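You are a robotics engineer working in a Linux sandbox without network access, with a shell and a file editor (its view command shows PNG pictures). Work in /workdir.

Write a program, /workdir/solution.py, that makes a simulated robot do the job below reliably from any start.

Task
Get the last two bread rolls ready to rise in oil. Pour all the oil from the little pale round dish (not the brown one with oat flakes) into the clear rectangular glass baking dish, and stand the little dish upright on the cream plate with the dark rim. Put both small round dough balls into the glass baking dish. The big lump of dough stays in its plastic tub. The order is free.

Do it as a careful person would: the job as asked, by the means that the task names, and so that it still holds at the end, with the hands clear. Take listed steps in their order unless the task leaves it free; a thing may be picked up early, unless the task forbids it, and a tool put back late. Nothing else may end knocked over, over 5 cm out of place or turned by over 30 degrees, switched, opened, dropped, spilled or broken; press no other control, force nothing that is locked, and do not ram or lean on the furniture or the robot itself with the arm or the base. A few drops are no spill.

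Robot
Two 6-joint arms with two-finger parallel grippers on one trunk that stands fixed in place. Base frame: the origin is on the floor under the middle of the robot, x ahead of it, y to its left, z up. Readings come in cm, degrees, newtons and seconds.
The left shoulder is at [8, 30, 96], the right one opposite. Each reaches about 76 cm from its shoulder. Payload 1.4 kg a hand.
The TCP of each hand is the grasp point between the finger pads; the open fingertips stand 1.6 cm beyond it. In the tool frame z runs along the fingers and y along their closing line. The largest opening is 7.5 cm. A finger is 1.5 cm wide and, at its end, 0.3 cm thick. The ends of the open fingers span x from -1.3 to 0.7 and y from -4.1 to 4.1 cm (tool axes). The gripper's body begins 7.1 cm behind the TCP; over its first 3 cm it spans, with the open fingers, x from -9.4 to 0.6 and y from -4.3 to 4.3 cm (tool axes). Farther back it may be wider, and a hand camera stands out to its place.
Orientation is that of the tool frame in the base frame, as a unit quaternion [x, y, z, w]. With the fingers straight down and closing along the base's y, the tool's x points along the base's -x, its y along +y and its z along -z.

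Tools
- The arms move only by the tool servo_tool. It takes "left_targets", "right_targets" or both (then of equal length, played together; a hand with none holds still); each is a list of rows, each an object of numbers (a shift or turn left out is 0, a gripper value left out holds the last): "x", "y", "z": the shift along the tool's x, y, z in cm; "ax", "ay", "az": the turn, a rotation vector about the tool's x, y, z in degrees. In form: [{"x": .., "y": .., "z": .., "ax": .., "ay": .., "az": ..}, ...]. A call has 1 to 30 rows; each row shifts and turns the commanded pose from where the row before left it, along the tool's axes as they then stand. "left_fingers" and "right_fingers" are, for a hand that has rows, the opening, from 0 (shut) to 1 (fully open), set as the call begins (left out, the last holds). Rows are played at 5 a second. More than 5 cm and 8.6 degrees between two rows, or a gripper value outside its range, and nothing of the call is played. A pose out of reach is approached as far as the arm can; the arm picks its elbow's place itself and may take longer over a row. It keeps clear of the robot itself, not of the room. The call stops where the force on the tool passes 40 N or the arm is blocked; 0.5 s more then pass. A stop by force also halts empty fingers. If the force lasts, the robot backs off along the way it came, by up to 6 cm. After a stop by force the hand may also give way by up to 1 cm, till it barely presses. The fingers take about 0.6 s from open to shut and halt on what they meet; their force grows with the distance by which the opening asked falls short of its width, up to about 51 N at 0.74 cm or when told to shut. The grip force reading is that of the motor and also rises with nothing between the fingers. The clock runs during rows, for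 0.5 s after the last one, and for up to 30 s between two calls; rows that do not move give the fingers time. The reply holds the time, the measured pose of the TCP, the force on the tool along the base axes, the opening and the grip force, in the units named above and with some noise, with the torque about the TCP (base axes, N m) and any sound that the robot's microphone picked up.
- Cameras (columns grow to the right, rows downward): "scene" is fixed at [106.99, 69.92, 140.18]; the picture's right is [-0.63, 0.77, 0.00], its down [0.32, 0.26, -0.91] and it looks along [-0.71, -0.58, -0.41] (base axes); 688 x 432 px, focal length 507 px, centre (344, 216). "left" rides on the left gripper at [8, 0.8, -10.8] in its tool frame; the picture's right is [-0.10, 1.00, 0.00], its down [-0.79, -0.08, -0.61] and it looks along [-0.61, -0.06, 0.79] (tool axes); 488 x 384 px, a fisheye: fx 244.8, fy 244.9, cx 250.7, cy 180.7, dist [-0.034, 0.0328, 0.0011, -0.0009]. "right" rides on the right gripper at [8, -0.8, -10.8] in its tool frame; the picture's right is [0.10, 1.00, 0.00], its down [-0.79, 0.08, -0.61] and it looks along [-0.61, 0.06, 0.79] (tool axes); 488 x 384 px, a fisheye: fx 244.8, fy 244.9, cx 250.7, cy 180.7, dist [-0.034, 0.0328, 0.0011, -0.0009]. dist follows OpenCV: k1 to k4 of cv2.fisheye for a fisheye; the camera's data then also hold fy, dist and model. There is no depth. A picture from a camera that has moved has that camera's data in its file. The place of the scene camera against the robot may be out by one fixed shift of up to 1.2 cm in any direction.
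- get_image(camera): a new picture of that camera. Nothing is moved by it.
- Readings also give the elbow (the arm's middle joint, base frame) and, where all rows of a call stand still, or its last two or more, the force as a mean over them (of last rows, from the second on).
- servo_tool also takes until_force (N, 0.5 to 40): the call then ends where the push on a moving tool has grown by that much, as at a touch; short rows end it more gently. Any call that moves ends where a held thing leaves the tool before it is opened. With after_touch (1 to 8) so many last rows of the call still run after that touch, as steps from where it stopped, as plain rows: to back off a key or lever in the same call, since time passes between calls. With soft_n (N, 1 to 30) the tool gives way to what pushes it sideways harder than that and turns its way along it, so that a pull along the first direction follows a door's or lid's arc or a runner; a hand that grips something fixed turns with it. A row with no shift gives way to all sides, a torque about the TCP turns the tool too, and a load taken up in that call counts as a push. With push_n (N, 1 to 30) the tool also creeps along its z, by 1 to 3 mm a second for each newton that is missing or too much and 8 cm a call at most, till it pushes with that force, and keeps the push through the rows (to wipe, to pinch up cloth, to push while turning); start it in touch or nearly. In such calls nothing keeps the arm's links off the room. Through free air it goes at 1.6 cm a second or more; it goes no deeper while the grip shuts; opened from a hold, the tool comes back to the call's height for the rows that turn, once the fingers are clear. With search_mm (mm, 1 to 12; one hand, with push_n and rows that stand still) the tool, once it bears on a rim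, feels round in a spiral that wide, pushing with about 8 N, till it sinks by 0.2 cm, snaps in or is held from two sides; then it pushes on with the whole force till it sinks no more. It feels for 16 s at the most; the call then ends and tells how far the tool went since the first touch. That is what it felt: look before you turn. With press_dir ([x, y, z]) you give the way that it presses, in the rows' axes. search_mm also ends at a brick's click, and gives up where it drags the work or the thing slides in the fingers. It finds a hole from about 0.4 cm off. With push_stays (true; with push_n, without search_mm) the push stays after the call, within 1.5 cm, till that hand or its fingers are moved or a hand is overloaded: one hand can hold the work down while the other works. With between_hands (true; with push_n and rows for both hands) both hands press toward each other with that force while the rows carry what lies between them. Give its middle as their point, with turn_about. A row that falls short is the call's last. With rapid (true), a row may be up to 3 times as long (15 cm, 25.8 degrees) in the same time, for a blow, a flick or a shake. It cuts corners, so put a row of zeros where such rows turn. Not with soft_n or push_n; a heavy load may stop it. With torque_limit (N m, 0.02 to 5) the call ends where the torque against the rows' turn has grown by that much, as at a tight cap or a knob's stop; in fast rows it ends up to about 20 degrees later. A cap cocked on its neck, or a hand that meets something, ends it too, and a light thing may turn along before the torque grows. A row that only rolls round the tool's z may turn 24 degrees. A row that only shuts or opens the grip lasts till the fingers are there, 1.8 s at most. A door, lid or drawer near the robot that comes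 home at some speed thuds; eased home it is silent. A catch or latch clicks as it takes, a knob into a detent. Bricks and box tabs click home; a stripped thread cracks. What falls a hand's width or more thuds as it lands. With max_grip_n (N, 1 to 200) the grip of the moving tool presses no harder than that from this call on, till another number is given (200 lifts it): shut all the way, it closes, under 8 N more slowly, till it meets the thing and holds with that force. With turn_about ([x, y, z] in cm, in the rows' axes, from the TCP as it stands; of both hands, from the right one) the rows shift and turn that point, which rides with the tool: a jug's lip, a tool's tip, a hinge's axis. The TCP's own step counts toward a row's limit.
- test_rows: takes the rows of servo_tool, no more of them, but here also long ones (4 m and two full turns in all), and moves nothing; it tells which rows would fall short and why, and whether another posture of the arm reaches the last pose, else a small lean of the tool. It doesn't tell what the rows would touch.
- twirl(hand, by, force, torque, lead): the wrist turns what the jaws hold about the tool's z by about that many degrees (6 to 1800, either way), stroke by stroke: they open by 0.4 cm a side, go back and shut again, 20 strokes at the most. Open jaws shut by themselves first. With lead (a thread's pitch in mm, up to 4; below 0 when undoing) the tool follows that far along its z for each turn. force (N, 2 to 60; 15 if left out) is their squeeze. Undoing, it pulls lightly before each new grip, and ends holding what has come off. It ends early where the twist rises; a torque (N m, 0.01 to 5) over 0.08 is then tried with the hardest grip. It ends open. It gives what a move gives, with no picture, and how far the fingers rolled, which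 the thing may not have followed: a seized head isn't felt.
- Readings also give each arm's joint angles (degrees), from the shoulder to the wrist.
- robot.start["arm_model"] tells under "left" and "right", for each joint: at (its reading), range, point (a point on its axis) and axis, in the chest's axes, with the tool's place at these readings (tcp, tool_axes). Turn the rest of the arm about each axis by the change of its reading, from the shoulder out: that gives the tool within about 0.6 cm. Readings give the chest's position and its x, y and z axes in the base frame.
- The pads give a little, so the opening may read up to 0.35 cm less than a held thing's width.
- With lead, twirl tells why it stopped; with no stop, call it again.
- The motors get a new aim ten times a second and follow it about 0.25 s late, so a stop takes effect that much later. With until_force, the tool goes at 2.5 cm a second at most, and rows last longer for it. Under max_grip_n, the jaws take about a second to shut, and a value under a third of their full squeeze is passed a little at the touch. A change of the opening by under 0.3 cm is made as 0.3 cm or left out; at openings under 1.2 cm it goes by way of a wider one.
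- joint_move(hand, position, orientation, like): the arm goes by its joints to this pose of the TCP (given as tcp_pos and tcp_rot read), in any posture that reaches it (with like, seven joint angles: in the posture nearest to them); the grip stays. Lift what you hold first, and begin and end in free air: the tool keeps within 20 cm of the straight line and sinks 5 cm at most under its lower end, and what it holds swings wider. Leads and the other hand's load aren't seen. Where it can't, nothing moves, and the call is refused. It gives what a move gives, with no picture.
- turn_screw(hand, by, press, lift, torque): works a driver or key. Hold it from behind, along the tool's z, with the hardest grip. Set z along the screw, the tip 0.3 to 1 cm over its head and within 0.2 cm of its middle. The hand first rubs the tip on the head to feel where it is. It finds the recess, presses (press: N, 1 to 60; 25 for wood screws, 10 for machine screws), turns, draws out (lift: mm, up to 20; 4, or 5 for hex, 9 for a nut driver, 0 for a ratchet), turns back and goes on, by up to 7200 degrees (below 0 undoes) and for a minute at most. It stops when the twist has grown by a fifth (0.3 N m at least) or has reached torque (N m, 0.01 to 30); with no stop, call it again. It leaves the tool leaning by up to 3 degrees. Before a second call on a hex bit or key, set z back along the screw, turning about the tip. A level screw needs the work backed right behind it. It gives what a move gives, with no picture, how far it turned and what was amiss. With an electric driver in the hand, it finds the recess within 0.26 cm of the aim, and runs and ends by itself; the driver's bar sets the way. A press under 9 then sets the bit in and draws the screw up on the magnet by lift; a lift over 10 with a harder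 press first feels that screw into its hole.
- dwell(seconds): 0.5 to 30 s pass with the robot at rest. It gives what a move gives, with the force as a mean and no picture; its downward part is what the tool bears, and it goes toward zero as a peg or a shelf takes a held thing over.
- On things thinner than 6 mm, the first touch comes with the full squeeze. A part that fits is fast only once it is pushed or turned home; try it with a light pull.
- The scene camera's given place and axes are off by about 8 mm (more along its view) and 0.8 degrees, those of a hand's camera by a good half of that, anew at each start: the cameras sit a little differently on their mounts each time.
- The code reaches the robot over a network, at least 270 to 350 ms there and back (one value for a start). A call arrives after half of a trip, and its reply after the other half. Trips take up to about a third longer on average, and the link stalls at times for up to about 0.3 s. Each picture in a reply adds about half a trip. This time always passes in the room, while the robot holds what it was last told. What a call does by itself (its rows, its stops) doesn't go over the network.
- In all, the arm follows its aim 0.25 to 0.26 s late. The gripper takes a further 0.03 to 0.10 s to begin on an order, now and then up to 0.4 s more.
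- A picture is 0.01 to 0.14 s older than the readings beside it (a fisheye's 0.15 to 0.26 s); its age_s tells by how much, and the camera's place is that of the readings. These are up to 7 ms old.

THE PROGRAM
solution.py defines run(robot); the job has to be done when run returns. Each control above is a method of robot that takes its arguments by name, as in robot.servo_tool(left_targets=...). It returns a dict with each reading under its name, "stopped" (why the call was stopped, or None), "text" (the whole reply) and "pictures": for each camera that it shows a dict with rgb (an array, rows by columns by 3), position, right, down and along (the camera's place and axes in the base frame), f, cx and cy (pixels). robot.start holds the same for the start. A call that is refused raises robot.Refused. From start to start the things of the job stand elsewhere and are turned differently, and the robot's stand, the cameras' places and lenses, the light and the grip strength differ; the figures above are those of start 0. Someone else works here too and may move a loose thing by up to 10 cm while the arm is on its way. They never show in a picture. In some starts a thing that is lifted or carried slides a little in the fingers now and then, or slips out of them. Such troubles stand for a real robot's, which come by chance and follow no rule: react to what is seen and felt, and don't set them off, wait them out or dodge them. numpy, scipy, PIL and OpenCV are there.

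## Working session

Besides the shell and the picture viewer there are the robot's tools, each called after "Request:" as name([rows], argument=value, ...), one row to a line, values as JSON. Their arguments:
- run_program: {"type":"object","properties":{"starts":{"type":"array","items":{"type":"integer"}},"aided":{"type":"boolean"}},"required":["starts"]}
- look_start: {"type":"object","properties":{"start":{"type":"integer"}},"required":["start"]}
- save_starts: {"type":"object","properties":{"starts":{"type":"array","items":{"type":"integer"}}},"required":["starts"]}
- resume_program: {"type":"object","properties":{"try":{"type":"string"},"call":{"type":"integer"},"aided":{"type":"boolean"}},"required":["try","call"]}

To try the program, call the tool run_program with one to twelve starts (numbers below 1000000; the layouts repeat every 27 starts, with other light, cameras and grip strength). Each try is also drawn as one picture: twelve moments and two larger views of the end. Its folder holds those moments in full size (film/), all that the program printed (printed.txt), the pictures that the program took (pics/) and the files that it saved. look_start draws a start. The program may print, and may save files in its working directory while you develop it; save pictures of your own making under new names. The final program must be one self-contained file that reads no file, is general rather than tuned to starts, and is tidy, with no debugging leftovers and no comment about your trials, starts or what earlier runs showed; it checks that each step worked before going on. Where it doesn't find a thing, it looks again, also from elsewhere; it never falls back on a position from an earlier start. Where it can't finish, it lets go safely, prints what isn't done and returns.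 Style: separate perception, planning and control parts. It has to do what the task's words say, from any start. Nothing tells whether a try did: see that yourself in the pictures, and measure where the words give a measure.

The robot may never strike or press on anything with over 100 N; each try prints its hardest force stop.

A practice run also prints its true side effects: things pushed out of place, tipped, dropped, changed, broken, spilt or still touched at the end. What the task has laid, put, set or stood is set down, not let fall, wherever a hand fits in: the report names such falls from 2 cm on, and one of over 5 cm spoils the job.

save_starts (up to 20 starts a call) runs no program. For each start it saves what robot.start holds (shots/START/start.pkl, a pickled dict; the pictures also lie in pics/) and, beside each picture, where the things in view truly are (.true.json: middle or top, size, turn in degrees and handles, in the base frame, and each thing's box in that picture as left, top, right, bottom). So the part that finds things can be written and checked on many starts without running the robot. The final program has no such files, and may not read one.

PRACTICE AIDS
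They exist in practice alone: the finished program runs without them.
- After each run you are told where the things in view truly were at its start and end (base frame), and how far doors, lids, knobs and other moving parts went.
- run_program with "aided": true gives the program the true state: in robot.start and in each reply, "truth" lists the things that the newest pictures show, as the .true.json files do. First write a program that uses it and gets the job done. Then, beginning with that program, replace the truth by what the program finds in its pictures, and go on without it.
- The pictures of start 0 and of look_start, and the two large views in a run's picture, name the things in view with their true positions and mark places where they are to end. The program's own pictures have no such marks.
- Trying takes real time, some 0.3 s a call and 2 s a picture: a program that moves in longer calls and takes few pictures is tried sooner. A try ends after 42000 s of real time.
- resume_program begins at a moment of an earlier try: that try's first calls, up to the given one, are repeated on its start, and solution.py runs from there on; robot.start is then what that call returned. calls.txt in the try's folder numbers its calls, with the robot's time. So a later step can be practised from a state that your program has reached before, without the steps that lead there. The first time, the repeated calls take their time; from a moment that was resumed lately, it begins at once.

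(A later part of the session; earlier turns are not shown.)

```bash
cd /workdir && cat src/b1_find.py
```

```text
BOWL_PROFILE = np.array([[BOWL_RADIUS, 0], [4.0, -1], [3.35, -2], [2.72, -2.6], [2.2, -BOWL_HEIGHT]])
BALL_PROFILE = np.array([[BALL_RADIUS * np.cos(a), BALL_MIDDLE * np.sin(a)] for a in np.linspace(-1.4, 1.4, 15)])


def mirrored(quarter, count):
    segments = segments_of(resampled(np.pad(quarter, ((0, 0), (0, 1))), count))
    return np.concatenate([segments * [x, y, 1] for x in (-1, 1) for y in (-1, 1)])


def glass_outline(eye=None):
    rim = np.array([[16.1, 0], [16.1, 7.3], [15.6, 9.1], [14.3, 10.4], [12.5, 10.9], [0, 10.9]])
    flange = np.array([[19.7, 0], [19.5, 4], [18.6, 7.5], [17.2, 10], [15.2, 11.4], [12.5, 11.8], [0, 11.8]])
    return np.concatenate([mirrored(rim, 12), mirrored(flange, 14)])


def bowl_outline(eye):
    toward = np.degrees(np.arctan2(eye[1], eye[0]))
    near_lip = arc(BOWL_RADIUS - BOWL_WALL, 0, toward - 70, toward + 70, 20)
    return np.concatenate([silhouette(BOWL_PROFILE, eye, 56), near_lip])


def plate_outline(eye=None):
    return np.concatenate([arc(8.15, 0), arc(PLATE_RADIUS, 0, count=24)])


def ball_outline(eye):
    return silhouette(BALL_PROFILE, eye, 40)


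def squeezed_ball_outline(eye):
    return silhouette(BALL_PROFILE * [0.86, 1.15], eye, 40)


def inner_colours(view, frame, profile):
    edge = silhouette(profile, view.eye_in(frame), 40)[:, 0]
    inner = np.concatenate([edge.mean(0) + part * (edge - edge.mean(0)) for part in (0.3, 0.55, 0.8)])
    return view.colours(apply(frame, inner))


def is_pale(view, frame):
    lightness, chroma, _ = inner_colours(view, frame, BOWL_PROFILE)
    return np.median(lightness) > 0.3 and chroma < 9


def has_dark_rim(view, frame):
    well, chroma, _ = view.colours(apply(frame, arc(7.0, -0.5)[:, 0]))
    rim = view.colours(apply(frame, arc(8.5, 0)[:, 0]))[0]
    return np.median((well - rim)[well > 0]) > 0.2 and chroma < 9


def is_dough(view, frame):
    """Dough-coloured and shaded like a ball, unlike the flat smears in the glass dish."""
    lightness, chroma, hue = inner_colours(view, frame, BALL_PROFILE)
    middle, bright = np.percentile(lightness, [50, 95])
    return middle > 0.45 and bright > 1.08 * middle and chroma > 9 and 60 < hue < 86


def has_oil(view, frame):
    """Whether the bowl's floor looks greener than the top of its far wall."""
    eye = view.eye_in(frame)
    away = np.degrees(np.arctan2(-eye[1], -eye[0]))
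    patches = np.concatenate([arc(radius, -2.2, count=12) for radius in (0.4, 0.8, 1.2)]), arc(3.8, -0.45, away - 70, away + 70)
    floor, wall = (np.median(sample(view.lab, view.project(apply(frame, patch[:, 0]))), 0) for patch in patches)
    note('oil tint', floor[1] - wall[1] * floor[0] / wall[0])  # DEBUG
    return floor[1] - wall[1] * floor[0] / wall[0] < -2.2


def dough_in_fingers(view):
    _, chroma, hue = inner_colours(view, view.tool @ pose([0, 0, 0.5], 0.7 * np.eye(3)), BALL_PROFILE)
    note('dough in fingers', chroma, hue)  # DEBUG
    return chroma > 9 and 55 < hue < 90


@dataclass(frozen=True, eq=False)
class Shape:
    """What a thing looks like, and how far its turn, size and tilt may be from a first guess."""
    name: str
    height: float
    outline: object
    step: float
    coloured: object = lambda view, frame: True
    turn: float = 0.0
    size: float = 0.0
    tilt: float = 3.0
    dented: object = None


GLASS = Shape("glass dish", GLASS_HEIGHT - 0.2, glass_outline, 1.5, turn=4.0)
BOWL = Shape("oil dish", BOWL_HEIGHT, bowl_outline, 0.6, is_pale)
PLATE = Shape("plate", PLATE_HEIGHT - 0.1, plate_outline, 0.8, has_dark_rim)
BALL = Shape("dough ball", BALL_MIDDLE, ball_outline, 0.5, is_dough, size=0.05, tilt=0.3, dented=squeezed_ball_outline)
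GOOD_MATCH, FAINT_MATCH = 0.48, 0.37


@dataclass
class Sighting:
    """A thing's place (x, y, turn), and the map from the room to the looking arm's readings."""
    place: np.ndarray
    to_readings: np.ndarray
    frame: np.ndarray
    match: float


def candidates(view, shape, area, count):
    """The best few places and turns for the shape on a grid over the area."""
    (x0, y0), (x1, y1) = area
    levels = np.arange(-2.0, 2.1) if view.tool is not None and shape.tilt > 1 else np.zeros(1)
    places = grid(np.arange(x0, x1, shape.step), np.arange(y0, y1, shape.step), WORKTOP + shape.height + levels)
    pixels, eyes = view.project(places), view.frame[:3, 3] - places
    visible = np.all((pixels > 0) & (pixels < view.rgb.shape[1::-1]), 1) & (eyes[:, 2] > 0.5)
    places, eyes = places[visible], eyes[visible]
    if len(places) == 0:
        return []
    reach = np.median(np.linalg.norm(eyes, axis=1))
    slopes = np.radians(np.arange(2.5, 90, 5))
    outlines = np.array([shape.outline(reach * np.array([np.cos(slope), 0, np.sin(slope)]))[::2] for slope in slopes])
    outlines = outlines[np.abs(np.arcsin(unit(eyes)[:, 2:]) - slopes).argmin(1)]
    bearings = np.degrees(np.arctan2(eyes[:, 1], eyes[:, 0]))
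    turns = np.arange(-90, 90, 7.5) if shape.turn else [0.0]
    blur = float(np.clip(np.round(0.7 * shape.step * view.focal[0] / reach), 2, 4))
    scores = np.array([view.match(placed(pose(places, spin(turn if shape.turn else bearings)), outlines), blur)
                       for turn in turns])
    best_turn, scores, found = np.take(turns, scores.argmax(0)), scores.max(0), []
    while len(found) < count and scores.max() > 0.2:
        best = np.argmax(scores)
        found.append(np.append(places[best], best_turn[best]))
        scores[np.linalg.norm(places - places[best], axis=1) < 3.0] = 0
    return found


def refine(view, shape, guess):
    """Fits the shape near the guess, together with the error in a hand's height and tilt."""
    on_hand = view.tool is not None
    pivot = (view.tool if on_hand else view.frame)[:3, 3]
    ray = unit(guess[:3] - view.frame[:3, 3])
    across = unit(np.cross(UP, ray))
    shifts = np.array([ray, across, np.cross(ray, across) if on_hand else np.cross(UP, across)])
    slack = np.array([shape.size, 2 * shape.size, shape.tilt * on_hand, shape.tilt * on_hand, 0.6 * on_hand])

    def frames(values):
        """The shape's poses as the camera sees them, and the errors of the hand that they imply."""
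        middles, tilts = guess[:3] + values[:, :3] @ shifts, rot(np.pad(values[:, 6:], ((0, 0), (0, 1))))
        raised = np.einsum("ni,ni->n", middles - pivot, tilts[:, :, 2]) + pivot[2] - WORKTOP - shape.height
        return pose(middles, tilts @ spin(guess[3] + values[:, 3]) * (1 + values[:, None, [4, 4, 5]])), tilts, raised

    def score(values, blur):
        poses, _, raised = frames(values)
        doubt = 0.004 * np.square(np.column_stack([values[:, 4:], raised]) / (slack + 1e-4)).sum(1)
        return view.match(placed(poses, outline), blur) - doubt

    values, spread = np.zeros(8), np.array([1.2 * on_hand, 0.6, 0.6, shape.turn, *slack[:4]])
    for blurs in ((3.0, 2.0), (1.2,)):
        outline = shape.outline(view.eye_in(frames(values[None])[0][0]))
        values, match = climb(score, values, spread, blurs, 80 if on_hand else 40)
        spread = spread / 4
    (frame,), (tilt,), (raised,) = frames(values[None])
    to_readings = pose(pivot + raised * UP, tilt) @ pose(-pivot)
    return Sighting(np.append((inverse(to_readings) @ frame)[:2, 3], guess[3] + values[3]), to_readings, frame, match)


def best_fit(view, shape, guess):
    sighting = refine(view, shape, guess)
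    if shape.dented and sighting.match < 0.7:
        dented = refine(view, replace(shape, outline=shape.dented), guess)
        if dented.match > sighting.match + 0.04:
            return dented
    return sighting


def detect(view, shape, area, count=4, least_match=GOOD_MATCH):
    """All things of this shape and colour in the area, the clearest first."""
    found = []
    sightings = [best_fit(view, shape, guess) for guess in candidates(view, shape, area, count)]
    for sighting in sorted(sightings, key=lambda sighting: -sighting.match):
        new = all(distance(sighting.place, other.place) > 4 for other in found)
        if new and sighting.match > least_match and shape.coloured(view, sighting.frame):
            found.append(sighting)
    note('detect', shape.name, 'scene' if view.tool is None else 'hand', [('%.2f%s' % (s.match, '*' if any(s is f for f in found) else '' if shape.coloured(view, s.frame) else 'c'), s.place.round(1).tolist()) for s in sorted(sightings, key=lambda s: -s.match)[:4]], *([found[0].to_readings[:2, 2] * 57.3, found[0].frame[:3, 3]] if found and view.tool is not None else []))  # DEBUG
    return found


def fit_bowl_in_hand(view, in_tool, tilt_slack=6.0):
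    """The bowl's pose in the tool frame, searched round the given one, and how well it matches."""
    def frames(values):
        turned = rot(values[:, 3:5] @ in_tool[:3, :2].T) @ in_tool[:3, :3]
        return view.tool @ pose(in_tool[:3, 3] + values[:, :3], turned)

    def score(values, blur):
        return view.match(placed(frames(values), outline), blur) - 0.003 * np.square(values / slack).sum(1)

    slack, fits = np.array([0.6, 0.6, 0.6, tilt_slack, tilt_slack]), []
    for pitch in (-1.6, 0.0, 1.6):
        values = np.array([0, 0, 0, 0, pitch * tilt_slack])
        for blurs, spread in (((3.0, 2.0), slack), ((1.2,), slack / 4)):
            outline = bowl_outline(view.eye_in(frames(values[None])[0]))
            values, match = climb(score, values, spread, blurs, 60)
        fits.append((match, values))
    match, values = max(fits, key=lambda fit: fit[0])
    note('bowl in hand %.2f' % match, values)  # DEBUG
    return inverse(view.tool) @ frames(values[None])[0], match


class Eyes:
    """Takes the pictures and keeps the corrections to the cameras' given places."""

    def __init__(self, robot):
        self.robot, self.mounts = robot, {}
        self.anchors, self.scene_error = {}, pose()
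        for hand in HANDS:
            view, tool = View(robot.start["pictures"][hand]), tool_pose(robot.start, hand)
            self.mounts[hand] = inverse(tool) @ view.frame, fit_mount(view, tool, robot.start[hand + "_gripper_width"])

    def look(self, camera):
        view = View(self.robot.get_image(camera=camera)["pictures"][camera])
        if camera == "scene":
            view.frame = view.frame @ self.scene_error
        else:
            given, true = self.mounts[camera]
            view.hand, view.tool = camera, view.frame @ inverse(given)
            view.frame = view.tool @ true
        return view

    def anchor(self, shape, sighting, hand_view):
        """Corrects the scene camera by a thing whose place a hand's camera has just measured."""
        view, place = self.look("scene"), sighting.place
        found = detect(view, shape, around(place, 7), 2)
        if not found or sighting.match < 0.7:
            return
        seen = min(found, key=lambda other: distance(other.place, place)).frame[:3, 3]
        doubt = 0.03 * np.linalg.norm(hand_view.eye_in(sighting.frame))
        doubt_px = doubt * view.focal[0] / np.linalg.norm(seen - view.frame[:3, 3])
        self.anchors[shape, hand_view.hand] = [*place[:2], WORKTOP + shape.height], view.project(seen), [doubt_px]
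        points, pixels, doubts = map(np.array, zip(*self.anchors.values()))
        given = view.frame @ inverse(self.scene_error)

        def misfit(error):
            moved = apply(view.frame @ inverse(given @ pose(error[:3], rot(error[3:]))), points)
            return np.append(error / [0.8, 0.8, 1.2, 0.8, 0.8, 0.8], (view.project(moved) - pixels) / doubts)

        error = optimize.least_squares(misfit, np.zeros(6), loss="soft_l1").x
        self.scene_error = pose(error[:3], rot(error[3:]))
        note('scene error', error)  # DEBUG
```

```bash
cd /workdir && cat src/c_plan.py src/d_ctrl.py
```

```text
PINCH_LEAN, PINCH_DEPTH, PINCH_OPENING = 45.0, 1.4, 2.6
CARRY_LIFT, POUR_TILT = 8.3, 112.0
BALL_OPENING, RELEASE_OPENING = 6.8, 6.0
LEAST_ROOM = 0.2


class Kinematics:
    """Joint model of one arm, for whole batches of poses."""
    STRAIGHT_ELBOW = 20.0

    def __init__(self, start, hand):
        model = start["arm_model"][hand]
        chest = np.array(start["chest position"])
        used = np.linalg.norm(model["axis"], axis=1) > 0.5
        self.home = np.array(model["at"])[used]
        self.limits = np.array(model["range"])[used]
        self.limits[2, 0] = self.STRAIGHT_ELBOW
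        self.points = np.array(model["point"])[used] + chest
        self.axes = unit(np.array(model["axis"])[used])
        self.tool = pose(model["tcp"] + chest, rot(rotvec(np.array(model["tool_axes"]).T)))
        self.base = self.points[0, :2]

    def heading(self, position):
        position = np.asarray(position)
        return np.degrees(np.arctan2(position[..., 1] - self.base[1], position[..., 0] - self.base[0]))

    def forward(self, joints):
        frame = np.tile(np.eye(4), (len(joints), 1, 1))
        points, axes = [], []
        for point, axis, angle in zip(self.points, self.axes, (joints - self.home).T):
            points.append(frame[:, :3, :3] @ point + frame[:, :3, 3])
            axes.append(frame[:, :3, :3] @ axis)
            turn = rot(angle[:, None] * axis)
            frame = frame @ pose(point - turn @ point, turn)
        return frame @ self.tool, np.stack(points, 1), np.stack(axes, 1)

    def solve(self, poses):
        joints = np.tile([0.0, 30, 85, 30, 90, 0], (len(poses), 1))
        joints[:, 0] = self.heading(poses[:, :3, 3]) * self.axes[0, 2]
        for _ in range(18):
            now, points, axes = self.forward(joints)
            turn = np.radians(rotvec(poses[:, :3, :3] @ now[:, :3, :3].transpose(0, 2, 1)))
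            error = np.concatenate([poses[:, :3, 3] - now[:, :3, 3], 20 * turn], 1)
            jacobian = np.concatenate([np.cross(axes, now[:, None, :3, 3] - points), 20 * axes], 2)
            normal = jacobian @ jacobian.transpose(0, 2, 1) + np.eye(6)
            step = np.degrees(np.linalg.solve(normal, jacobian @ error[..., None])[..., 0])
            step *= 30 / np.maximum(30, np.abs(step).max(1, keepdims=True))
            joints = np.clip(joints + step, self.limits[:, 0] - 5, self.limits[:, 1] + 5)
        return joints, np.linalg.norm(error, axis=1)

    def margin(self, poses):
        """Degrees left to the nearest joint limit; negative when out of reach."""
        poses = np.asarray(poses)
        joints, error = self.solve(poses.reshape(-1, 4, 4))
        left = np.minimum(joints - self.limits[:, 0], self.limits[:, 1] - joints).min(1)
        return np.where(error < 0.1, left, -10 - error).reshape(poses.shape[:-2])


def hand_points(opening):
    """Points on the fingers, the gripper's body and the camera, in the tool frame."""
    sections = np.array([[1.6, -0.7, 0.4, 0.3], [0, -1.3, 0.7, 0.6], [-2, -3.0, 0.8, 1.2],
                         [-4.5, -5.5, 1.0, 2.2], [-6, -9.4, 1.0, 2.6], [-7.1, -9.4, 1.0, 2.6]])
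    points = []
    for z in np.linspace(1.6, -7.1, 9):
        back, front, thick = (np.interp(-z, -sections[:, 0], column) for column in sections[:, 1:].T)
        points += itertools.product(np.linspace(back, front, 3),
                                    [s * (opening / 2 + t) for s in (-1, 1) for t in (0, thick)], [z])
    points += itertools.product([-9.4, -4.4, 0.6], [-4.3, 0, 4.3], [-7.1, -10.1])
    points += itertools.product([-7.4, -1.4], [-3, 3], [-13, -16, -20])
    points += itertools.product([2, 4, 6], [0], [-11.7])
    points += [(8.7 + x, y, -11.7 + z) for x, z in ((1.5, 0), (-1.5, 0), (0, 1.5), (0, -1.5)) for y in (-1.9, 1.9)]
    return np.array(points)


PINCHING_HAND = hand_points(0.5)


def glass_clearance(points, glass):
    local = apply(inverse(glass_frame(glass)), points)
    above = local[..., 2] - GLASS_HEIGHT
    inside = depth_in_glass(points, glass) - 0.7 - 1.4 * np.clip(-above / GLASS_HEIGHT, 0, 1)
    outside = rounded_box_distance(local[..., :2], (GLASS_HANDLE, GLASS_RIM[1] + 0.7), 6.5)
    return corner_distance(np.maximum(inside, outside), above)


def column_clearance(points, place, radius, height):
    return corner_distance(np.linalg.norm(points[..., :2] - place[:2], axis=-1) - radius,
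                           points[..., 2] - WORKTOP - height)


def corner_distance(sideways, above):
    return np.hypot(np.maximum(sideways, 0), np.maximum(above, 0)) + np.minimum(np.maximum(sideways, above), 0)


def clearance(poses, points, glass=None, bowl=None, plate=None, balls=()):
    """Least distance between the given things and the tool's points, for each pose."""
    placed = apply(poses, points)
    columns = [(bowl, BOWL_RADIUS, BOWL_HEIGHT + PLATE_FLOOR), (plate, PLATE_RADIUS, PLATE_HEIGHT)]
    columns += [(ball, BALL_RADIUS + 0.2, 2 * BALL_MIDDLE + GLASS_FLOOR) for ball in balls]
    rooms = [column_clearance(placed, *column) for column in columns if column[0] is not None]
    if glass is not None:
        rooms.append(glass_clearance(placed, glass))
    return np.min(rooms, axis=(0, -1))


def bowl_pinch(side):
    """Tool pose that pinches the bowl's wall on one side, in the bowl's frame (rim centre, x ahead)."""
    slope, lean = np.radians(BOWL_SLOPE), np.radians(PINCH_LEAN)
    across = np.array([0, np.cos(slope), -side * np.sin(slope)])
    along = -np.cos(lean) * up_the_wall(side) + np.sin(lean) * np.array([1.0, 0, 0])
    position = np.array([-0.6, side * (BOWL_RADIUS - BOWL_WALL / 2), 0]) - (PINCH_DEPTH - 1.35) * up_the_wall(side)
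    return pose(position, np.column_stack([np.cross(across, along), across, along]))


def up_the_wall(side):
    return np.array([0, side * np.sin(np.radians(BOWL_SLOPE)), np.cos(np.radians(BOWL_SLOPE))])


def pinch_depth(in_tool):
    """How far the fingertips reach down past the rim of a bowl with this pose in the tool frame."""
    return -apply(inverse(in_tool), FINGER[1:3])[:, 2].min()


def bowl_points():
    rings = [(BOWL_RADIUS, 0), (3.5, -2), (2.2, -BOWL_HEIGHT)]
    return np.concatenate([spin(np.arange(0, 360, 22.5)) @ [radius, 0, z] for radius, z in rings])


def plan_bowl_pick(kinematics, world, side):
    """The bowl's heading for the pinch, and the room that the hand has there."""
    swing = np.arange(-60, 61, 7.5)
    headings = kinematics.heading(world.bowl) + side * 15 + swing
    poses = pose([*world.bowl[:2], WORKTOP + BOWL_HEIGHT], spin(headings)) @ bowl_pinch(side)
    plate = world.plate if distance(world.plate, world.bowl) > PLATE_RADIUS else None
    room = clearance(poses, hand_points(PINCH_OPENING), world.glass, None, plate, world.balls)
    margin = np.minimum(kinematics.margin(poses), kinematics.margin(shifted(poses, CARRY_LIFT * UP)))
    score = np.where(margin > 3, np.minimum(room, 4) + 0.1 * np.minimum(margin, 15) - 0.01 * np.abs(swing), -np.inf)
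    best = np.argmax(score)
    return headings[best], room[best] if margin[best] > 3 else -np.inf


def pour_poses(option, tilts, in_bowl):
    """Tool poses that tip the bowl over one point of its rim, as low as the glass dish allows."""
    x, y, first_heading, last_heading, direction = option
    lip = BOWL_RADIUS * spin(direction)[:, 0]
    headings = np.interp(tilts, [15, POUR_TILT], [first_heading, last_heading])
    axes = spin(headings) @ rot(np.outer(tilts, np.cross(UP, unit(lip))))
    bowl = pose(np.array([x, y, 0]) - axes @ lip, axes)
    lowest = apply(bowl, np.concatenate([bowl_points(), apply(in_bowl, PINCHING_HAND)]))[..., 2].min(1)
    return shifted(bowl, np.outer(WORKTOP + GLASS_HEIGHT + 2.8 - lowest, UP)) @ in_bowl


def plan_pour(kinematics, glass, in_bowl):
    """Where and how to tip the bowl, and how far the oil then lands from the glass dish's wall."""
    side = np.sign(in_bowl[1, 3])
    choices = grid(np.arange(-10, 10.1, 2), np.arange(-6, 6.1, 2), (15, 40), (0, 15, 30), (95, 110, 125))
    places = apply(glass_frame(glass), choices[:, :3] * [1, 1, 0])[:, :2]
    headings = kinematics.heading(places)[:, None] + side * choices[:, 2:4]
    options = np.column_stack([places, headings, -side * choices[:, 4]])
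    toward = spin(options[:, 2] + options[:, 4])[:, :2, 0]
    room = np.minimum(depth_in_glass(places - 1.5 * toward, glass), depth_in_glass(places + 2.5 * toward, glass))
    order = np.argsort(-room)
    for group in np.array_split(order, 8):
        poses = [pour_poses(option, np.linspace(0, POUR_TILT, 5), in_bowl) for option in options[group]]
        margin = kinematics.margin(poses).min(1)
        if margin.max() > 5:
            best = group[np.argmax(np.where(margin > 5, room[group] + 0.1 * np.minimum(margin, 15), -np.inf))]
            return options[best], room[best]
    return None, -np.inf


def plan_bowl_place(kinematics, world, in_bowl):
    """The bowl's pose on the plate, near its middle, and the room that the hand has there."""
    side = np.sign(in_bowl[1, 3])
    choices = grid(np.arange(-60, 61, 7.5), (0, 0.75, 1.5, 2.25))
    heading = kinematics.heading(world.plate)
    middle = np.array([*world.plate[:2], WORKTOP + PLATE_FLOOR + BOWL_HEIGHT])
    bowls = pose(middle - np.outer(choices[:, 1], spin(heading)[:, 0]), spin(heading + side * 25 + choices[:, 0]))
    poses = bowls @ in_bowl
    room = clearance(poses, hand_points(PINCH_OPENING), world.glass, balls=world.balls)
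    margin = kinematics.margin(poses)
    score = np.minimum(room, 4) + 0.15 * np.minimum(margin, 20) - 0.01 * np.abs(choices[:, 0]) - 0.8 * choices[:, 1]
    best = np.argmax(np.where(margin > 3, score, -np.inf))
    return bowls[best], room[best] if margin[best] > 3 else -np.inf


def rate_oil_job(kinematics, world, side, full):
    """How comfortably one arm, pinching on one side, does what is left; -inf if not even the next step."""
    pick = plan_bowl_pick(kinematics, world, side)[1]
    place = plan_bowl_place(kinematics, world, bowl_pinch(side))[1]
    if pick < LEAST_ROOM or (place < LEAST_ROOM and not full):
        return -np.inf
    pour = plan_pour(kinematics, world.glass, bowl_pinch(side))[1] if full else 0.0
    return min(pick, 3.0) + min(pour, 8.0) + np.clip(place, -6.0, 3.0)


def plan_ball_pick(kinematics, world, ball):
    """Tool pose round the ball with the fingertips on the worktop, and the room that the hand has there."""
    middle = np.array([*ball[:2], WORKTOP + BALL_MIDDLE])
    choices = grid(np.arange(-75, 76, 15), np.arange(5, 51, 5), np.arange(-90, 91, 15))
    axes = tool_axes(kinematics.heading(middle) + choices[:, 0], choices[:, 1], choices[:, 2])
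    points = hand_points(BALL_OPENING)
    fingers = points[:, 2] > -7.2
    poses = pose(middle + 0.2 * axes[:, :, 0], axes)
    lift = WORKTOP - apply(poses, points[fingers])[..., 2].min(1)
    poses = shifted(poses, np.outer(lift, UP))
    room = np.minimum(clearance(poses, points, world.glass, world.bowl, world.plate, world.balls),
                      apply(poses, points[~fingers])[..., 2].min(1) - WORKTOP - 0.5)
    margin = kinematics.margin(poses)
    score = (2 * np.minimum(room, 2.0) - 4 * np.maximum(lift, 0) + 0.15 * np.minimum(margin, 15)
             - np.abs(choices - [0, 20, 0]) @ [0.01, 0.02, 0.005])
    best = np.argmax(np.where(margin > 3, score, -np.inf))
    note('ball pick', choices[best], 'room %.1f lift %.1f margin %.1f' % (room[best], lift[best], margin[best]))  # DEBUG
    return poses[best], room[best] if margin[best] > 3 else -np.inf


def plan_ball_place(kinematics, world, in_tool):
    """Tool pose that rests the ball on the glass dish's floor, much as it lay, and the room there."""
    choices = grid(np.arange(-10, 10.1, 2.5), (-3, 0, 3), np.arange(10, 51, 5), np.arange(-90, 91, 15))
    places = apply(glass_frame(world.glass), choices[:, :3] * [1, 1, 0] + [0, 0, GLASS_FLOOR + BALL_MIDDLE])
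    axes = tool_axes(kinematics.heading(places), choices[:, 2], choices[:, 3])
    tipped = np.degrees(np.arccos(np.clip(axes[:, 2] @ in_tool[:3, 2], -1, 1)))
    places, axes, tipped = (values[tipped < 35] for values in (places, axes, tipped))
    poses, points = pose(places - axes @ in_tool[:3, 3], axes), hand_points(RELEASE_OPENING)
    lift = np.maximum(0, WORKTOP + GLASS_FLOOR - apply(poses, points)[..., 2].min(1))
    poses = shifted(poses, np.outer(lift, UP))
    room = np.minimum(clearance(poses, points, world.glass, world.bowl, world.plate, world.balls),
                      depth_in_glass(places, world.glass) - 2 - BALL_RADIUS)
    for other in world.balls:
        room = np.minimum(room, np.linalg.norm(places[:, :2] - other[:2], axis=1) - 2 * BALL_RADIUS)
    margin = kinematics.margin(poses)
    score = 2 * np.minimum(room, 3.0) - 3 * lift + 0.15 * np.minimum(margin, 15) - 0.04 * tipped
    if not world.laid_balls:
        score += 0.15 * np.minimum(np.linalg.norm(places[:, :2] - world.glass[:2], axis=1), 5.0)
    best = np.argmax(np.where(margin > 3, score, -np.inf))
    note('ball place', places[best], 'room %.1f lift %.1f margin %.1f tipped %.0f' % (room[best], lift[best], margin[best], tipped[best]))  # DEBUG
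    return poses[best], room[best] if margin[best] > 3 else -np.inf


def viewpoint(kinematics, target, back=9.0, height=19.0):
    """Tool pose from which the hand's camera looks down on the target, past the fingertips."""
    heading = kinematics.heading(target)
    reach = np.clip(distance(target, kinematics.base) - back, 24.0, 48.0)
    position = np.array([*kinematics.base, WORKTOP + height]) + reach * spin(heading)[:, 0]
    return pose(position, tool_axes(heading, 18))


def within_reach(kinematics, path):
    """The path, with each pose tilted outward about the TCP as little as is needed to reach it."""
    path = np.array(path)
    for index in np.flatnonzero(kinematics.margin(path) < 2):
        goal = path[index]
        axis = -spin(kinematics.heading(goal[:3, 3]))[:, 1]
        options = pose(goal[:3, 3], rot(np.outer(np.arange(0, 61, 1.5), axis)) @ goal[:3, :3])
        path[index] = options[np.argmax(np.minimum(kinematics.margin(options), 2))]
    return list(path)


def between(a, b, part):
    turn = rot(part * rotvec(a[:3, :3].T @ b[:3, :3]))
    return pose(a[:3, 3] + part * (b[:3, 3] - a[:3, 3]), a[:3, :3] @ turn)


def gap(a, b):
    """The distance and the angle between two poses."""
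    return np.array([np.linalg.norm(b[:3, 3] - a[:3, 3]), np.linalg.norm(rotvec(a[:3, :3].T @ b[:3, :3]))])


def eased_path(waypoints, speed, turn_speed):
    """Poses at the row rate along straight legs, starting and ending gently."""
    legs = [max(*gap(a, b) / (speed, turn_speed), 1e-6) for a, b in zip(waypoints, waypoints[1:])]
    knots = np.concatenate([[0], np.cumsum(legs)])
    count = int(np.ceil(knots[-1] * 5 * np.pi / 2)) + 1
    path = []
    for time in knots[-1] * (1 - np.cos(np.linspace(0, np.pi, count + 1)[1:])) / 2:
        leg = min(np.searchsorted(knots, time, "right") - 1, len(legs) - 1)
        path.append(between(waypoints[leg], waypoints[leg + 1], (time - knots[leg]) / legs[leg]))
    return path


class Mishap(Exception):
    """A step did not go as planned; it may work when tried afresh."""


class NotFound(Mishap):
    """A thing is nowhere to be seen on the worktop."""


class Arm:
    """Moves one hand through poses in the base frame and keeps its readings."""
    SAFE_HEIGHT = WORKTOP + GLASS_HEIGHT + 4.5

    def __init__(self, robot, hand):
        self.robot, self.hand = robot, hand
        self.side = 1 if hand == "left" else -1
        self.kinematics = Kinematics(robot.start, hand)
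        self.rest = pose([28, self.side * 46, 112], tool_axes(self.side * 5, 20))
        self.read(robot.start)
        self.aim = self.pose

    def read(self, readings):
        self.pose = tool_pose(readings, self.hand)
        self.opening = readings[self.hand + "_gripper_width"]

    def rows(self, path):
        """The servo rows for this path, with overlong steps split up."""
        rows, last = [], self.aim
        for goal in path:
            for left in range(int(max(gap(last, goal) / (4.8, 8.4))) + 1, 0, -1):
                step = inverse(last) @ between(last, goal, 1 / left)
                values = map(float, [*step[:3, 3], *rotvec(step[:3, :3])])
                rows.append(dict(zip(("x", "y", "z", "ax", "ay", "az"), values)))
                last = last @ step
        return rows

    def play(self, path, opening=None, **options):
        rows = self.rows(path)
        if opening is not None:
            options[self.hand + "_fingers"] = float(opening / FULL_OPENING)
        for first in range(0, len(rows), 30):
            reply = self.robot.servo_tool(**{self.hand + "_targets": rows[first:first + 30]}, **options)
            self.read(reply)
            if reply["stopped"]:
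                break
        note('  %s t=%.1f aim %s lag %s %s open %.2f F %s %s' % (self.hand, reply['time_s'], path[-1][:3, 3], self.pose[:3, 3] - path[-1][:3, 3], rotvec(self.pose[:3, :3] @ path[-1][:3, :3].T).round(1), self.opening, reply[self.hand + '_wrist_force'], reply['stopped'] or ''), *[l for l in reply['text'].split('\n') if 'reach' in l or 'sound' in l or 'hear' in l])  # DEBUG
        arrived = not reply["stopped"] and all(gap(path[-1], self.pose) < (3.5, 8.0))
        self.aim = path[-1] if arrived else self.pose
        if not arrived:
            raise Mishap(reply["stopped"] or f"the {self.hand} hand fell short of its goal")

    def move(self, *waypoints, speed=16.0, turn_speed=36.0, **options):
        self.play(within_reach(self.kinematics, eased_path([self.aim, *waypoints], speed, turn_speed)), **options)

    def travel(self, goal, height=SAFE_HEIGHT, **options):
        """Goes to the goal above everything that stands on the worktop."""
        lifted = [shifted(end, max(0, height - end[2, 3]) * UP) for end in (self.aim, goal)]
        self.move(*lifted, goal, **options)

    def park(self):
        if gap(self.pose, self.rest)[0] > 3:
            self.travel(self.rest)

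    def ahead_of(self, goal):
        """The aim that takes the hand to the goal while the joints lag as they do now."""
        return pose(goal[:3, 3] + self.aim[:3, 3] - self.pose[:3, 3],
                    goal[:3, :3] @ self.pose[:3, :3].T @ self.aim[:3, :3])

    def settle(self, goal, tolerance=0.25, tries=3, speed=5.0):
        """Brings the readings to the goal in spite of the joints' sag and friction."""
        for _ in range(tries):
            if any(gap(goal, self.pose) > (tolerance, 1.5)):
                self.move(self.ahead_of(goal), speed=speed, turn_speed=12.0)

    def touch_down(self, goal):
        """Lowers the hand at the goal's place till it no longer follows, then eases off."""
        self.settle(shifted(goal, 1.1 * UP), 0.5, 1)
        for _ in range(7):
            height = self.pose[2, 3]
            self.move(self.ahead_of(pose([*goal[:2, 3], height - 0.6], goal[:3, :3])), speed=3.0)
            if height - self.pose[2, 3] < 0.15 and self.pose[2, 3] - self.aim[2, 3] > 0.9:
                break
        self.move(shifted(self.aim, (self.pose[2, 3] - self.aim[2, 3]) * UP), speed=4.0)

    def grip(self, opening, force=200.0, rows=3):
        self.play([self.aim] * rows, opening, max_grip_n=force)

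    def wait(self, seconds):
        self.read(self.robot.dwell(seconds=seconds))
```

```bash
cd /workdir && cat src/e_job.py src/z_dev.py
```

```text
LOOKOUTS = [(42, -10), (46, 42), (48, 16), (64, -12), (64, 42), (66, 14), (46, -30), (52, 56)]
DOUGH_FORCE, DOUGH_NARROWEST = 1.0, 3.4


@dataclass
class Hold:
    """A thing in the fingers: who holds it, how, and where it stood, in that arm's readings."""
    arm: Arm
    shape: Shape
    origin: np.ndarray
    in_tool: np.ndarray
    tilt_error: np.ndarray = field(default_factory=pose)

    @property
    def height_error(self):
        return self.origin[2, 3] - WORKTOP - self.shape.height

    @property
    def in_bowl(self):
        """The tool's read pose in the frame of the bowl, when that is truly level."""
        return inverse(self.in_tool @ self.tilt_error)


class Job:
    """The steps of the job, each of which checks its own result."""

    def __init__(self, robot):
        self.arms = [Arm(robot, hand) for hand in HANDS]
        self.eyes, self.world, self.hold = Eyes(robot), World(), None
        self.poured, self.bowl_on_plate, self.regrips = False, False, 0
        self.balls_in_glass, self.ball_astray = 0, False

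    # Finding things

    def use(self, arm):
        for other in self.arms:
            if other is not arm:
                other.park()
        return arm

    def look_down_on(self, target, **stand_off):
        arm = self.use(min(self.arms, key=lambda arm: distance(arm.kinematics.base, target)))
        arm.travel(viewpoint(arm.kinematics, target, **stand_off), opening=FULL_OPENING, max_grip_n=200.0)
        return self.eyes.look(arm.hand)

    def search(self, shape):
        """Looks closely wherever the scene camera suspects the thing, then all over the worktop."""
        def wanted(seen):
            return in_work_area(seen.place) and not (shape is BALL and self.world.in_glass(seen.place))

        hints = [seen.place for seen in detect(self.eyes.look("scene"), shape, WORK_AREA, 8) if wanted(seen)]
        for target in sorted(hints[:2], key=lambda place: place[0] * (shape is BALL)) + LOOKOUTS:
            view = self.look_down_on(target)
            found = list(filter(wanted, detect(view, shape, around(target, 16), 5)))
            if found:
                seen = min(found, key=lambda seen: 0.02 * distance(seen.place, target) - seen.match)
                if shape is not BALL:
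                    self.eyes.anchor(shape, seen, view)
                return seen.place
        raise NotFound(f"no {shape.name} was found")

    def spot(self, view, shape, place):
        """Finds the thing again from close by, where it was or up to a hand's length from there."""
        found = (detect(view, shape, around(place, 4), 3) or detect(view, shape, around(place, 13), 5)
                 or detect(view, shape, around(place, 2), 2, FAINT_MATCH))
        return min(found, key=lambda seen: 0.05 * distance(seen.place, place) - seen.match, default=None)

    def glance(self):
        """Follows the glass dish and the plate with the scene camera; tells whether either has moved."""
        view, world, moved = self.eyes.look("scene"), self.world, False
        for name, shape, least_shift in (("glass", GLASS, 1.5), ("plate", PLATE, 3.0)):
            old = getattr(world, name)
            for seen in detect(view, shape, WORK_AREA if old is None else around(old, 14), 3)[:1]:
                changed = old is None or distance(old, seen.place) > least_shift or abs(old[2] - seen.place[2]) > 6
                moved |= changed
                if changed or shape is GLASS:
                    setattr(world, name, seen.place)
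        return moved

    def take_stock(self):
        """Brings the places of the glass dish, the plate and the loose balls up to date."""
        world = self.world
        self.glance()
        for target in ((54, 20), (54, 6), (54, 34), (64, 20), (44, 20)):
            if world.glass is None:
                found = detect(self.look_down_on(target, back=20.0, height=27.0), GLASS, around(target, 16))
                world.glass = found[0].place if found else None
        if world.glass is None:
            raise NotFound("no glass dish was found")
        balls = detect(self.eyes.look("scene"), BALL, WORK_AREA, 8, 0.55)
        world.loose_balls = [seen.place for seen in balls if not world.in_glass(seen.place)]

    # The oil

    def do_oil(self):
        world = self.world
        if self.hold is None:
            world.plate = self.search(PLATE)
            world.bowl = self.search(BOWL)
            self.take_stock()
            if self.poured and distance(world.bowl, world.plate) < PLATE_RADIUS and self.check_bowl():
                return
            self.pick_bowl()
        if not self.poured:
            self.pour()
        self.stand_bowl_on_plate()
        if not self.check_bowl():
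            raise Mishap("the oil dish is not seen standing empty on the plate")

    def choose_pinch(self):
        ratings = {(arm, side): rate_oil_job(arm.kinematics, self.world, side, not self.poured) + 0.1 * (side == arm.side)
                   for arm in self.arms for side in (-1, 1)}
        note('ratings', {(arm.hand, side): round(float(value), 1) for (arm, side), value in ratings.items()})  # DEBUG
        best = max(ratings, key=ratings.get)
        if ratings[best] == -np.inf:
            raise Mishap("no hand can get at the oil dish")
        return best

    def hover_over_bowl(self):
        """Brings a hand over the bowl's wall; gives the arm, the side, and the bowl's pose as that arm reads it."""
        world = self.world
        for _ in range(4):
            (arm, side), planned = self.choose_pinch(), world.bowl
            level = spin(plan_bowl_pick(arm.kinematics, world, side)[0])
            pinch = pose([*planned[:2], WORKTOP + BOWL_HEIGHT], level) @ bowl_pinch(side)
            self.use(arm).travel(shifted(pinch, 6.0 * level @ up_the_wall(side)), opening=PINCH_OPENING, max_grip_n=200.0)
            view = self.eyes.look(arm.hand)
            seen = self.spot(view, BOWL, planned)
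            if seen is None:
                break
            world.bowl = seen.place
            self.eyes.anchor(BOWL, seen, view)
            if not self.glance() and distance(planned, world.bowl) < 2.5:
                return arm, side, level, seen.to_readings @ pose([*world.bowl[:2], WORKTOP + BOWL_HEIGHT], level)
        raise Mishap("the oil dish is not where it was")

    def pick_bowl(self):
        arm, side, level, bowl = self.hover_over_bowl()
        pinch, wall = bowl_pinch(side), level @ up_the_wall(side)
        for height, tilt_slack in ((3.0, 2.0), (0.0, 4.0)):
            arm.settle(shifted(bowl @ pinch, height * wall))
            view = self.eyes.look(arm.hand)
            in_tool, match = fit_bowl_in_hand(view, inverse(view.tool) @ bowl, tilt_slack)
            standing = view.tool @ in_tool
            if match < 0.4 or gap(bowl, standing)[0] > 1.6:
                raise Mishap("the oil dish has moved")
            bowl[:3, 3] = standing[:3, 3]
        arm.settle(bowl @ pinch, tries=2)
        self.bowl_on_plate = False
        self.hold = Hold(arm, BOWL, standing, inverse(arm.pose) @ standing, pose(axes=standing[:3, :3].T @ level))
        arm.grip(0.0, rows=4)
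        for lift in (2.0, CARRY_LIFT):
            self.watch_bowl()
            arm.settle(pose(bowl[:3, 3] + lift * UP, level) @ self.hold.in_bowl, 0.8, 2)
        self.watch_bowl()

    def watch_bowl(self, view=None):
        """Measures how the bowl now sits in the fingers; tells whether it has slid."""
        hold = self.hold
        in_tool, match = fit_bowl_in_hand(view or self.eyes.look(hold.arm.hand), hold.in_tool)
        note('depth %.2f' % pinch_depth(in_tool))  # DEBUG
        if hold.arm.opening < 0.12 and (match < 0.5 or pinch_depth(in_tool) < 0):
            self.hold = None
            raise Mishap("the oil dish is not in the fingers")
        slid = match > 0.4 and any(gap(in_tool, hold.in_tool) > (0.5, 3.0))
        if slid:
            hold.in_tool = in_tool
        return slid

    def pour(self):
        hold, arm = self.hold, self.hold.arm
        self.glance()
        for _ in range(5):
            option, room = plan_pour(arm.kinematics, self.world.glass, hold.in_bowl)
            note('pour', option, room)  # DEBUG
            if room < 3:
                self.give_up_hold(f"the {arm.hand} hand cannot reach the glass dish")
            if arm.opening < 0.4 and pinch_depth(hold.in_tool) < 0.6 and self.regrips < 2:
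                self.regrips += 1
                self.give_up_hold("the oil dish hangs by its very rim")
            path = shifted(pour_poses(option, np.linspace(0, POUR_TILT, 57), hold.in_bowl), hold.height_error * UP)
            arm.travel(path[0], path[0][2, 3], speed=10.0, turn_speed=25.0)
            if not self.watch_bowl() | self.glance():
                break
        else:
            raise Mishap("the oil dish or the glass dish keeps shifting")
        arm.play(list(path[1:]))
        arm.wait(3.0)
        self.watch_bowl()
        self.poured = (arm.pose @ hold.in_tool)[2, 2] < np.cos(np.radians(POUR_TILT - 17))
        arm.play([*path[-3::-3], path[0]])
        if not self.poured:
            raise Mishap("the oil dish was not tipped far enough")

    def stand_bowl_on_plate(self):
        hold, arm, world = self.hold, self.hold.arm, self.world
        self.watch_bowl()
        self.glance()
        for _ in range(5):
            planned = world.plate
            bowl, room = plan_bowl_place(arm.kinematics, world, hold.in_bowl)
            if room < LEAST_ROOM:
                self.give_up_hold(f"the {arm.hand} hand cannot reach the plate")
            goal = shifted(bowl @ hold.in_bowl, hold.height_error * UP)
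            arm.travel(shifted(goal, CARRY_LIFT * UP), goal[2, 3] + CARRY_LIFT)
            if self.glance():
                continue
            arm.move(shifted(goal, 4.0 * UP), speed=8.0)
            view = self.eyes.look(arm.hand)
            seen = self.spot(view, PLATE, planned)
            if seen is not None:
                world.plate = seen.place
            if not self.watch_bowl(view) | self.glance() and distance(planned, world.plate) < 2.5:
                break
        else:
            raise Mishap("the plate does not stay where it is")
        if seen is not None:
            goal = seen.to_readings @ shifted(bowl, [*(world.plate - planned)[:2], 0]) @ inverse(hold.in_tool)
        self.set_down(goal)
        world.bowl = world.plate

    def check_bowl(self):
        """Whether the bowl is seen to stand upright and empty on the floor of the plate."""
        world = self.world
        for back in (11.0, 4.0):
            view = self.look_down_on(world.plate, back=back)
            plates, bowls = (detect(view, shape, around(world.plate, 13), 4) for shape in (PLATE, BOWL))
            if plates and bowls and bowls[0].match > 0.55:
                world.plate, world.bowl = plates[0].place, bowls[0].place
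                self.bowl_on_plate = distance(plates[0].frame[:, 3], bowls[0].frame[:, 3]) < 4.0
                self.poured = not has_oil(view, bowls[0].frame)
                break
        return self.poured and self.bowl_on_plate

    # The dough

    def do_balls(self):
        while True:
            if self.hold is None:
                if self.ball_astray:
                    self.count_balls()
                if self.balls_in_glass >= 2:
                    return
                self.take_stock()
                self.pick_ball(self.search(BALL))
            self.lay_ball_in_glass()

    def count_balls(self):
        """Looks into the glass dish for a ball that was lost from sight."""
        world = self.world
        self.take_stock()
        for back in (9.0, 2.0):
            view = self.look_down_on(world.glass, back=back, height=22.0)
            places = [seen.place for seen in detect(view, BALL, around(world.glass, 17), 8) if world.in_glass(seen.place)]
            for place in places[:2]:
                world.add_laid_ball(place)
            self.balls_in_glass = max(self.balls_in_glass, len(places))
            if self.balls_in_glass >= len(world.laid_balls):
                break
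        self.ball_astray = False

    def choose_ball_grip(self, ball):
        """The arm, its pose and its offset from the ball, judged from one picture of ball and dishes."""
        world = self.world
        found = detect(self.eyes.look("scene"), BALL, around(ball, 4), 2)
        place = found[0].place if found and distance(found[0].place, ball) < 4 else ball
        world.loose_balls = [other for other in world.loose_balls if distance(other, place) > 4]
        for arm in sorted(self.arms, key=lambda arm: distance(arm.kinematics.base, ball)):
            goal, room = plan_ball_pick(arm.kinematics, world, place)
            if room > -0.5:
                offset = goal[:3, 3] - [*place[:2], WORKTOP + BALL_MIDDLE]
                return arm, shifted(goal, [*(ball - place)[:2], 0]), offset
        raise Mishap("no hand can get at the dough ball")

    def hover_over_ball(self, ball):
        """Brings an open hand over the ball; gives the arm, its pose in the ball's frame, and the sighting."""
        for _ in range(4):
            arm, goal, offset = self.choose_ball_grip(ball)
            self.use(arm).travel(shifted(goal, 8.5 * UP), opening=BALL_OPENING, max_grip_n=200.0)
            seen = self.spot(self.eyes.look(arm.hand), BALL, ball)
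            if seen is None or self.world.in_glass(seen.place):
                break
            planned, ball = ball, seen.place
            if not self.glance() and distance(planned, ball) < 3:
                return arm, pose(offset, goal[:3, :3]), seen
        raise Mishap("the dough ball is not where it was")

    def pick_ball(self, ball):
        arm, grip, seen = self.hover_over_ball(ball)
        arm.settle(shifted(grip, seen.frame[:3, 3] + 4.5 * UP), 0.5, 2, 10.0)
        near = self.spot(self.eyes.look(arm.hand), BALL, seen.place)
        if near is None or distance(near.place, seen.place) > 2.5:
            raise Mishap("the dough ball has moved")
        goal = shifted(grip, near.frame[:3, 3])
        arm.touch_down(goal)
        self.eyes.look(arm.hand)  # DEBUG
        if arm.pose[2, 3] > goal[2, 3] + 1.6:
            raise Mishap("the fingers did not get down round the dough ball")
        self.hold = Hold(arm, BALL, arm.pose @ inverse(grip), inverse(grip))
        arm.grip(DOUGH_NARROWEST, DOUGH_FORCE)
        self.eyes.look(arm.hand)  # DEBUG
        arm.move(shifted(arm.aim, 2.0 * UP), speed=3.0)

    def lay_ball_in_glass(self):
        hold, arm, world = self.hold, self.hold.arm, self.world
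        for _ in range(4):
            self.watch_ball()
            goal, room = plan_ball_place(arm.kinematics, world, hold.in_tool)
            if room < LEAST_ROOM:
                self.give_up_hold(f"the {arm.hand} hand finds no room in the glass dish")
            goal = shifted(goal, hold.height_error * UP)
            arm.travel(shifted(goal, 8.0 * UP), goal[2, 3] + 8.0, speed=12.0)
            if not self.glance():
                break
        else:
            raise Mishap("the glass dish does not stay where it is")
        self.watch_ball()
        arm.settle(shifted(goal, 0.3 * UP), 0.5, 2, 7.0)
        self.watch_ball()
        place = (goal @ hold.in_tool)[:3, 3]
        world.add_laid_ball(place)
        self.ball_astray = True
        self.release()
        seen = self.spot(self.eyes.look(arm.hand), BALL, place)
        if seen is not None and distance(seen.place, place) < 4:
            self.balls_in_glass, self.ball_astray = self.balls_in_glass + 1, False

    def watch_ball(self):
        if not dough_in_fingers(self.eyes.look(self.hold.arm.hand)) and self.hold.arm.opening < DOUGH_NARROWEST + 0.2:
            self.hold, self.ball_astray = None, True
            raise Mishap("the dough ball has slipped out")

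    # Letting go and starting afresh

    def release(self):
        hold, arm = self.hold, self.hold.arm
        arm.grip(PINCH_OPENING if hold.shape is BOWL else RELEASE_OPENING, rows=2)
        self.hold, away = None, UP
        if hold.shape is BOWL:
            away = (arm.pose @ hold.in_tool)[:3, :3] @ up_the_wall(np.sign(hold.in_bowl[1, 3]))
        arm.move(shifted(arm.aim, 4.0 * away), shifted(arm.aim, 4.0 * away + 3.0 * UP), speed=8.0)

    def set_down(self, goal):
        self.hold.arm.touch_down(goal)
        self.release()

    def put_back(self):
        arm, goal = self.hold.arm, self.hold.origin @ inverse(self.hold.in_tool)
        if distance(arm.pose[:, 3], goal[:, 3]) > 2.5:
            arm.travel(shifted(goal, 3.0 * UP), goal[2, 3] + CARRY_LIFT, speed=10.0, turn_speed=25.0)
        self.set_down(goal)

    def give_up_hold(self, reason):
        self.put_back()
        raise Mishap(reason)

    def recover(self):
        """Checks that a held thing is still there, or takes the empty hands out of the way."""
        if self.hold is None:
            for arm in self.arms:
                arm.park()
        else:
            self.hold.arm.wait(0.5)
            self.watch_bowl() if self.hold.shape is BOWL else self.watch_ball()

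    def attempt(self, step, patience):
        """Repeats the step till it works or the patience is used up; a fruitless search costs more of it."""
        while patience > 0:
            try:
                self.recover()
                return step()
            except (Mishap, self.eyes.robot.Refused) as trouble:
                print(f"{trouble}; looking again")
                note('MISHAP', trouble)  # DEBUG
                patience -= 4 if isinstance(trouble, NotFound) else 1

    def let_go(self):
        if self.hold is not None:
            self.put_back()
        self.recover()

    def left_to_do(self):
        states = {"the oil is not poured into the glass dish": self.poured,
                  "the oil dish does not stand on the plate": self.bowl_on_plate,
                  f"only {self.balls_in_glass} of the 2 dough balls are seen in the glass dish": self.balls_in_glass >= 2}
        return [text for text, done in states.items() if not done]


def run(robot):
    job = Job(robot)
    for step, patience in ((job.do_oil, 8), (job.do_balls, 12)):
        job.attempt(step, patience)
        job.attempt(job.let_go, 3)
    for text in job.left_to_do():
        print("Not done:", text)


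import pickle as _pk, sys as _sys, time as _time, traceback as _tb
np.set_printoptions(precision=2, suppress=True, linewidth=250)
_notes = []
def note(*a): _notes.append(' '.join(str(x) for x in a))
class _Rec:
    def __init__(s, r):
        s._r = r; s.start = r.start; s.Refused = r.Refused; s.log = [('start', {}, r.start)]; s.T = None
    def __getattr__(s, n):
        f = getattr(s._r, n)
        def g(*a, **k):
            o = f(*a, **k)
            st = [x.name for x in _tb.extract_stack()[:-1] if x.name not in ('run', '_run', 'attempt', 'look', 'play', 'move', '<module>')][-3:]
            s.log.append((n, dict(k, _a=a, tag='.'.join(st[-2:]), stack=st), o))
            if n == 'get_image':
                t = ['%s %s%s' % (t['name'][:5], t['centre'], ' tilt %s' % t['tilt'] if t.get('tilt') and t['name'] != 'dough ball' else '') for t in o.get('truth') or [] if t['name'] in ('oil dish', 'side plate', 'glass baking dish', 'dough ball')]
                note('PIC #%d' % (len(s.log) - 1), k['camera'], '.'.join(st), '|'.join(sorted(t)))
            return o
        return g
_run = run
def run(robot):
    robot = _Rec(robot); t0 = _time.process_time()
    try:
        _run(robot)
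    except Exception:
        note(_tb.format_exc()); raise
    finally:
        note('cpu %.0f' % (_time.process_time() - t0))
        _pk.dump(robot.log, open('log.pkl', 'wb')); open('dbg.txt', 'w').write('\n'.join(_notes) + '\n')
```

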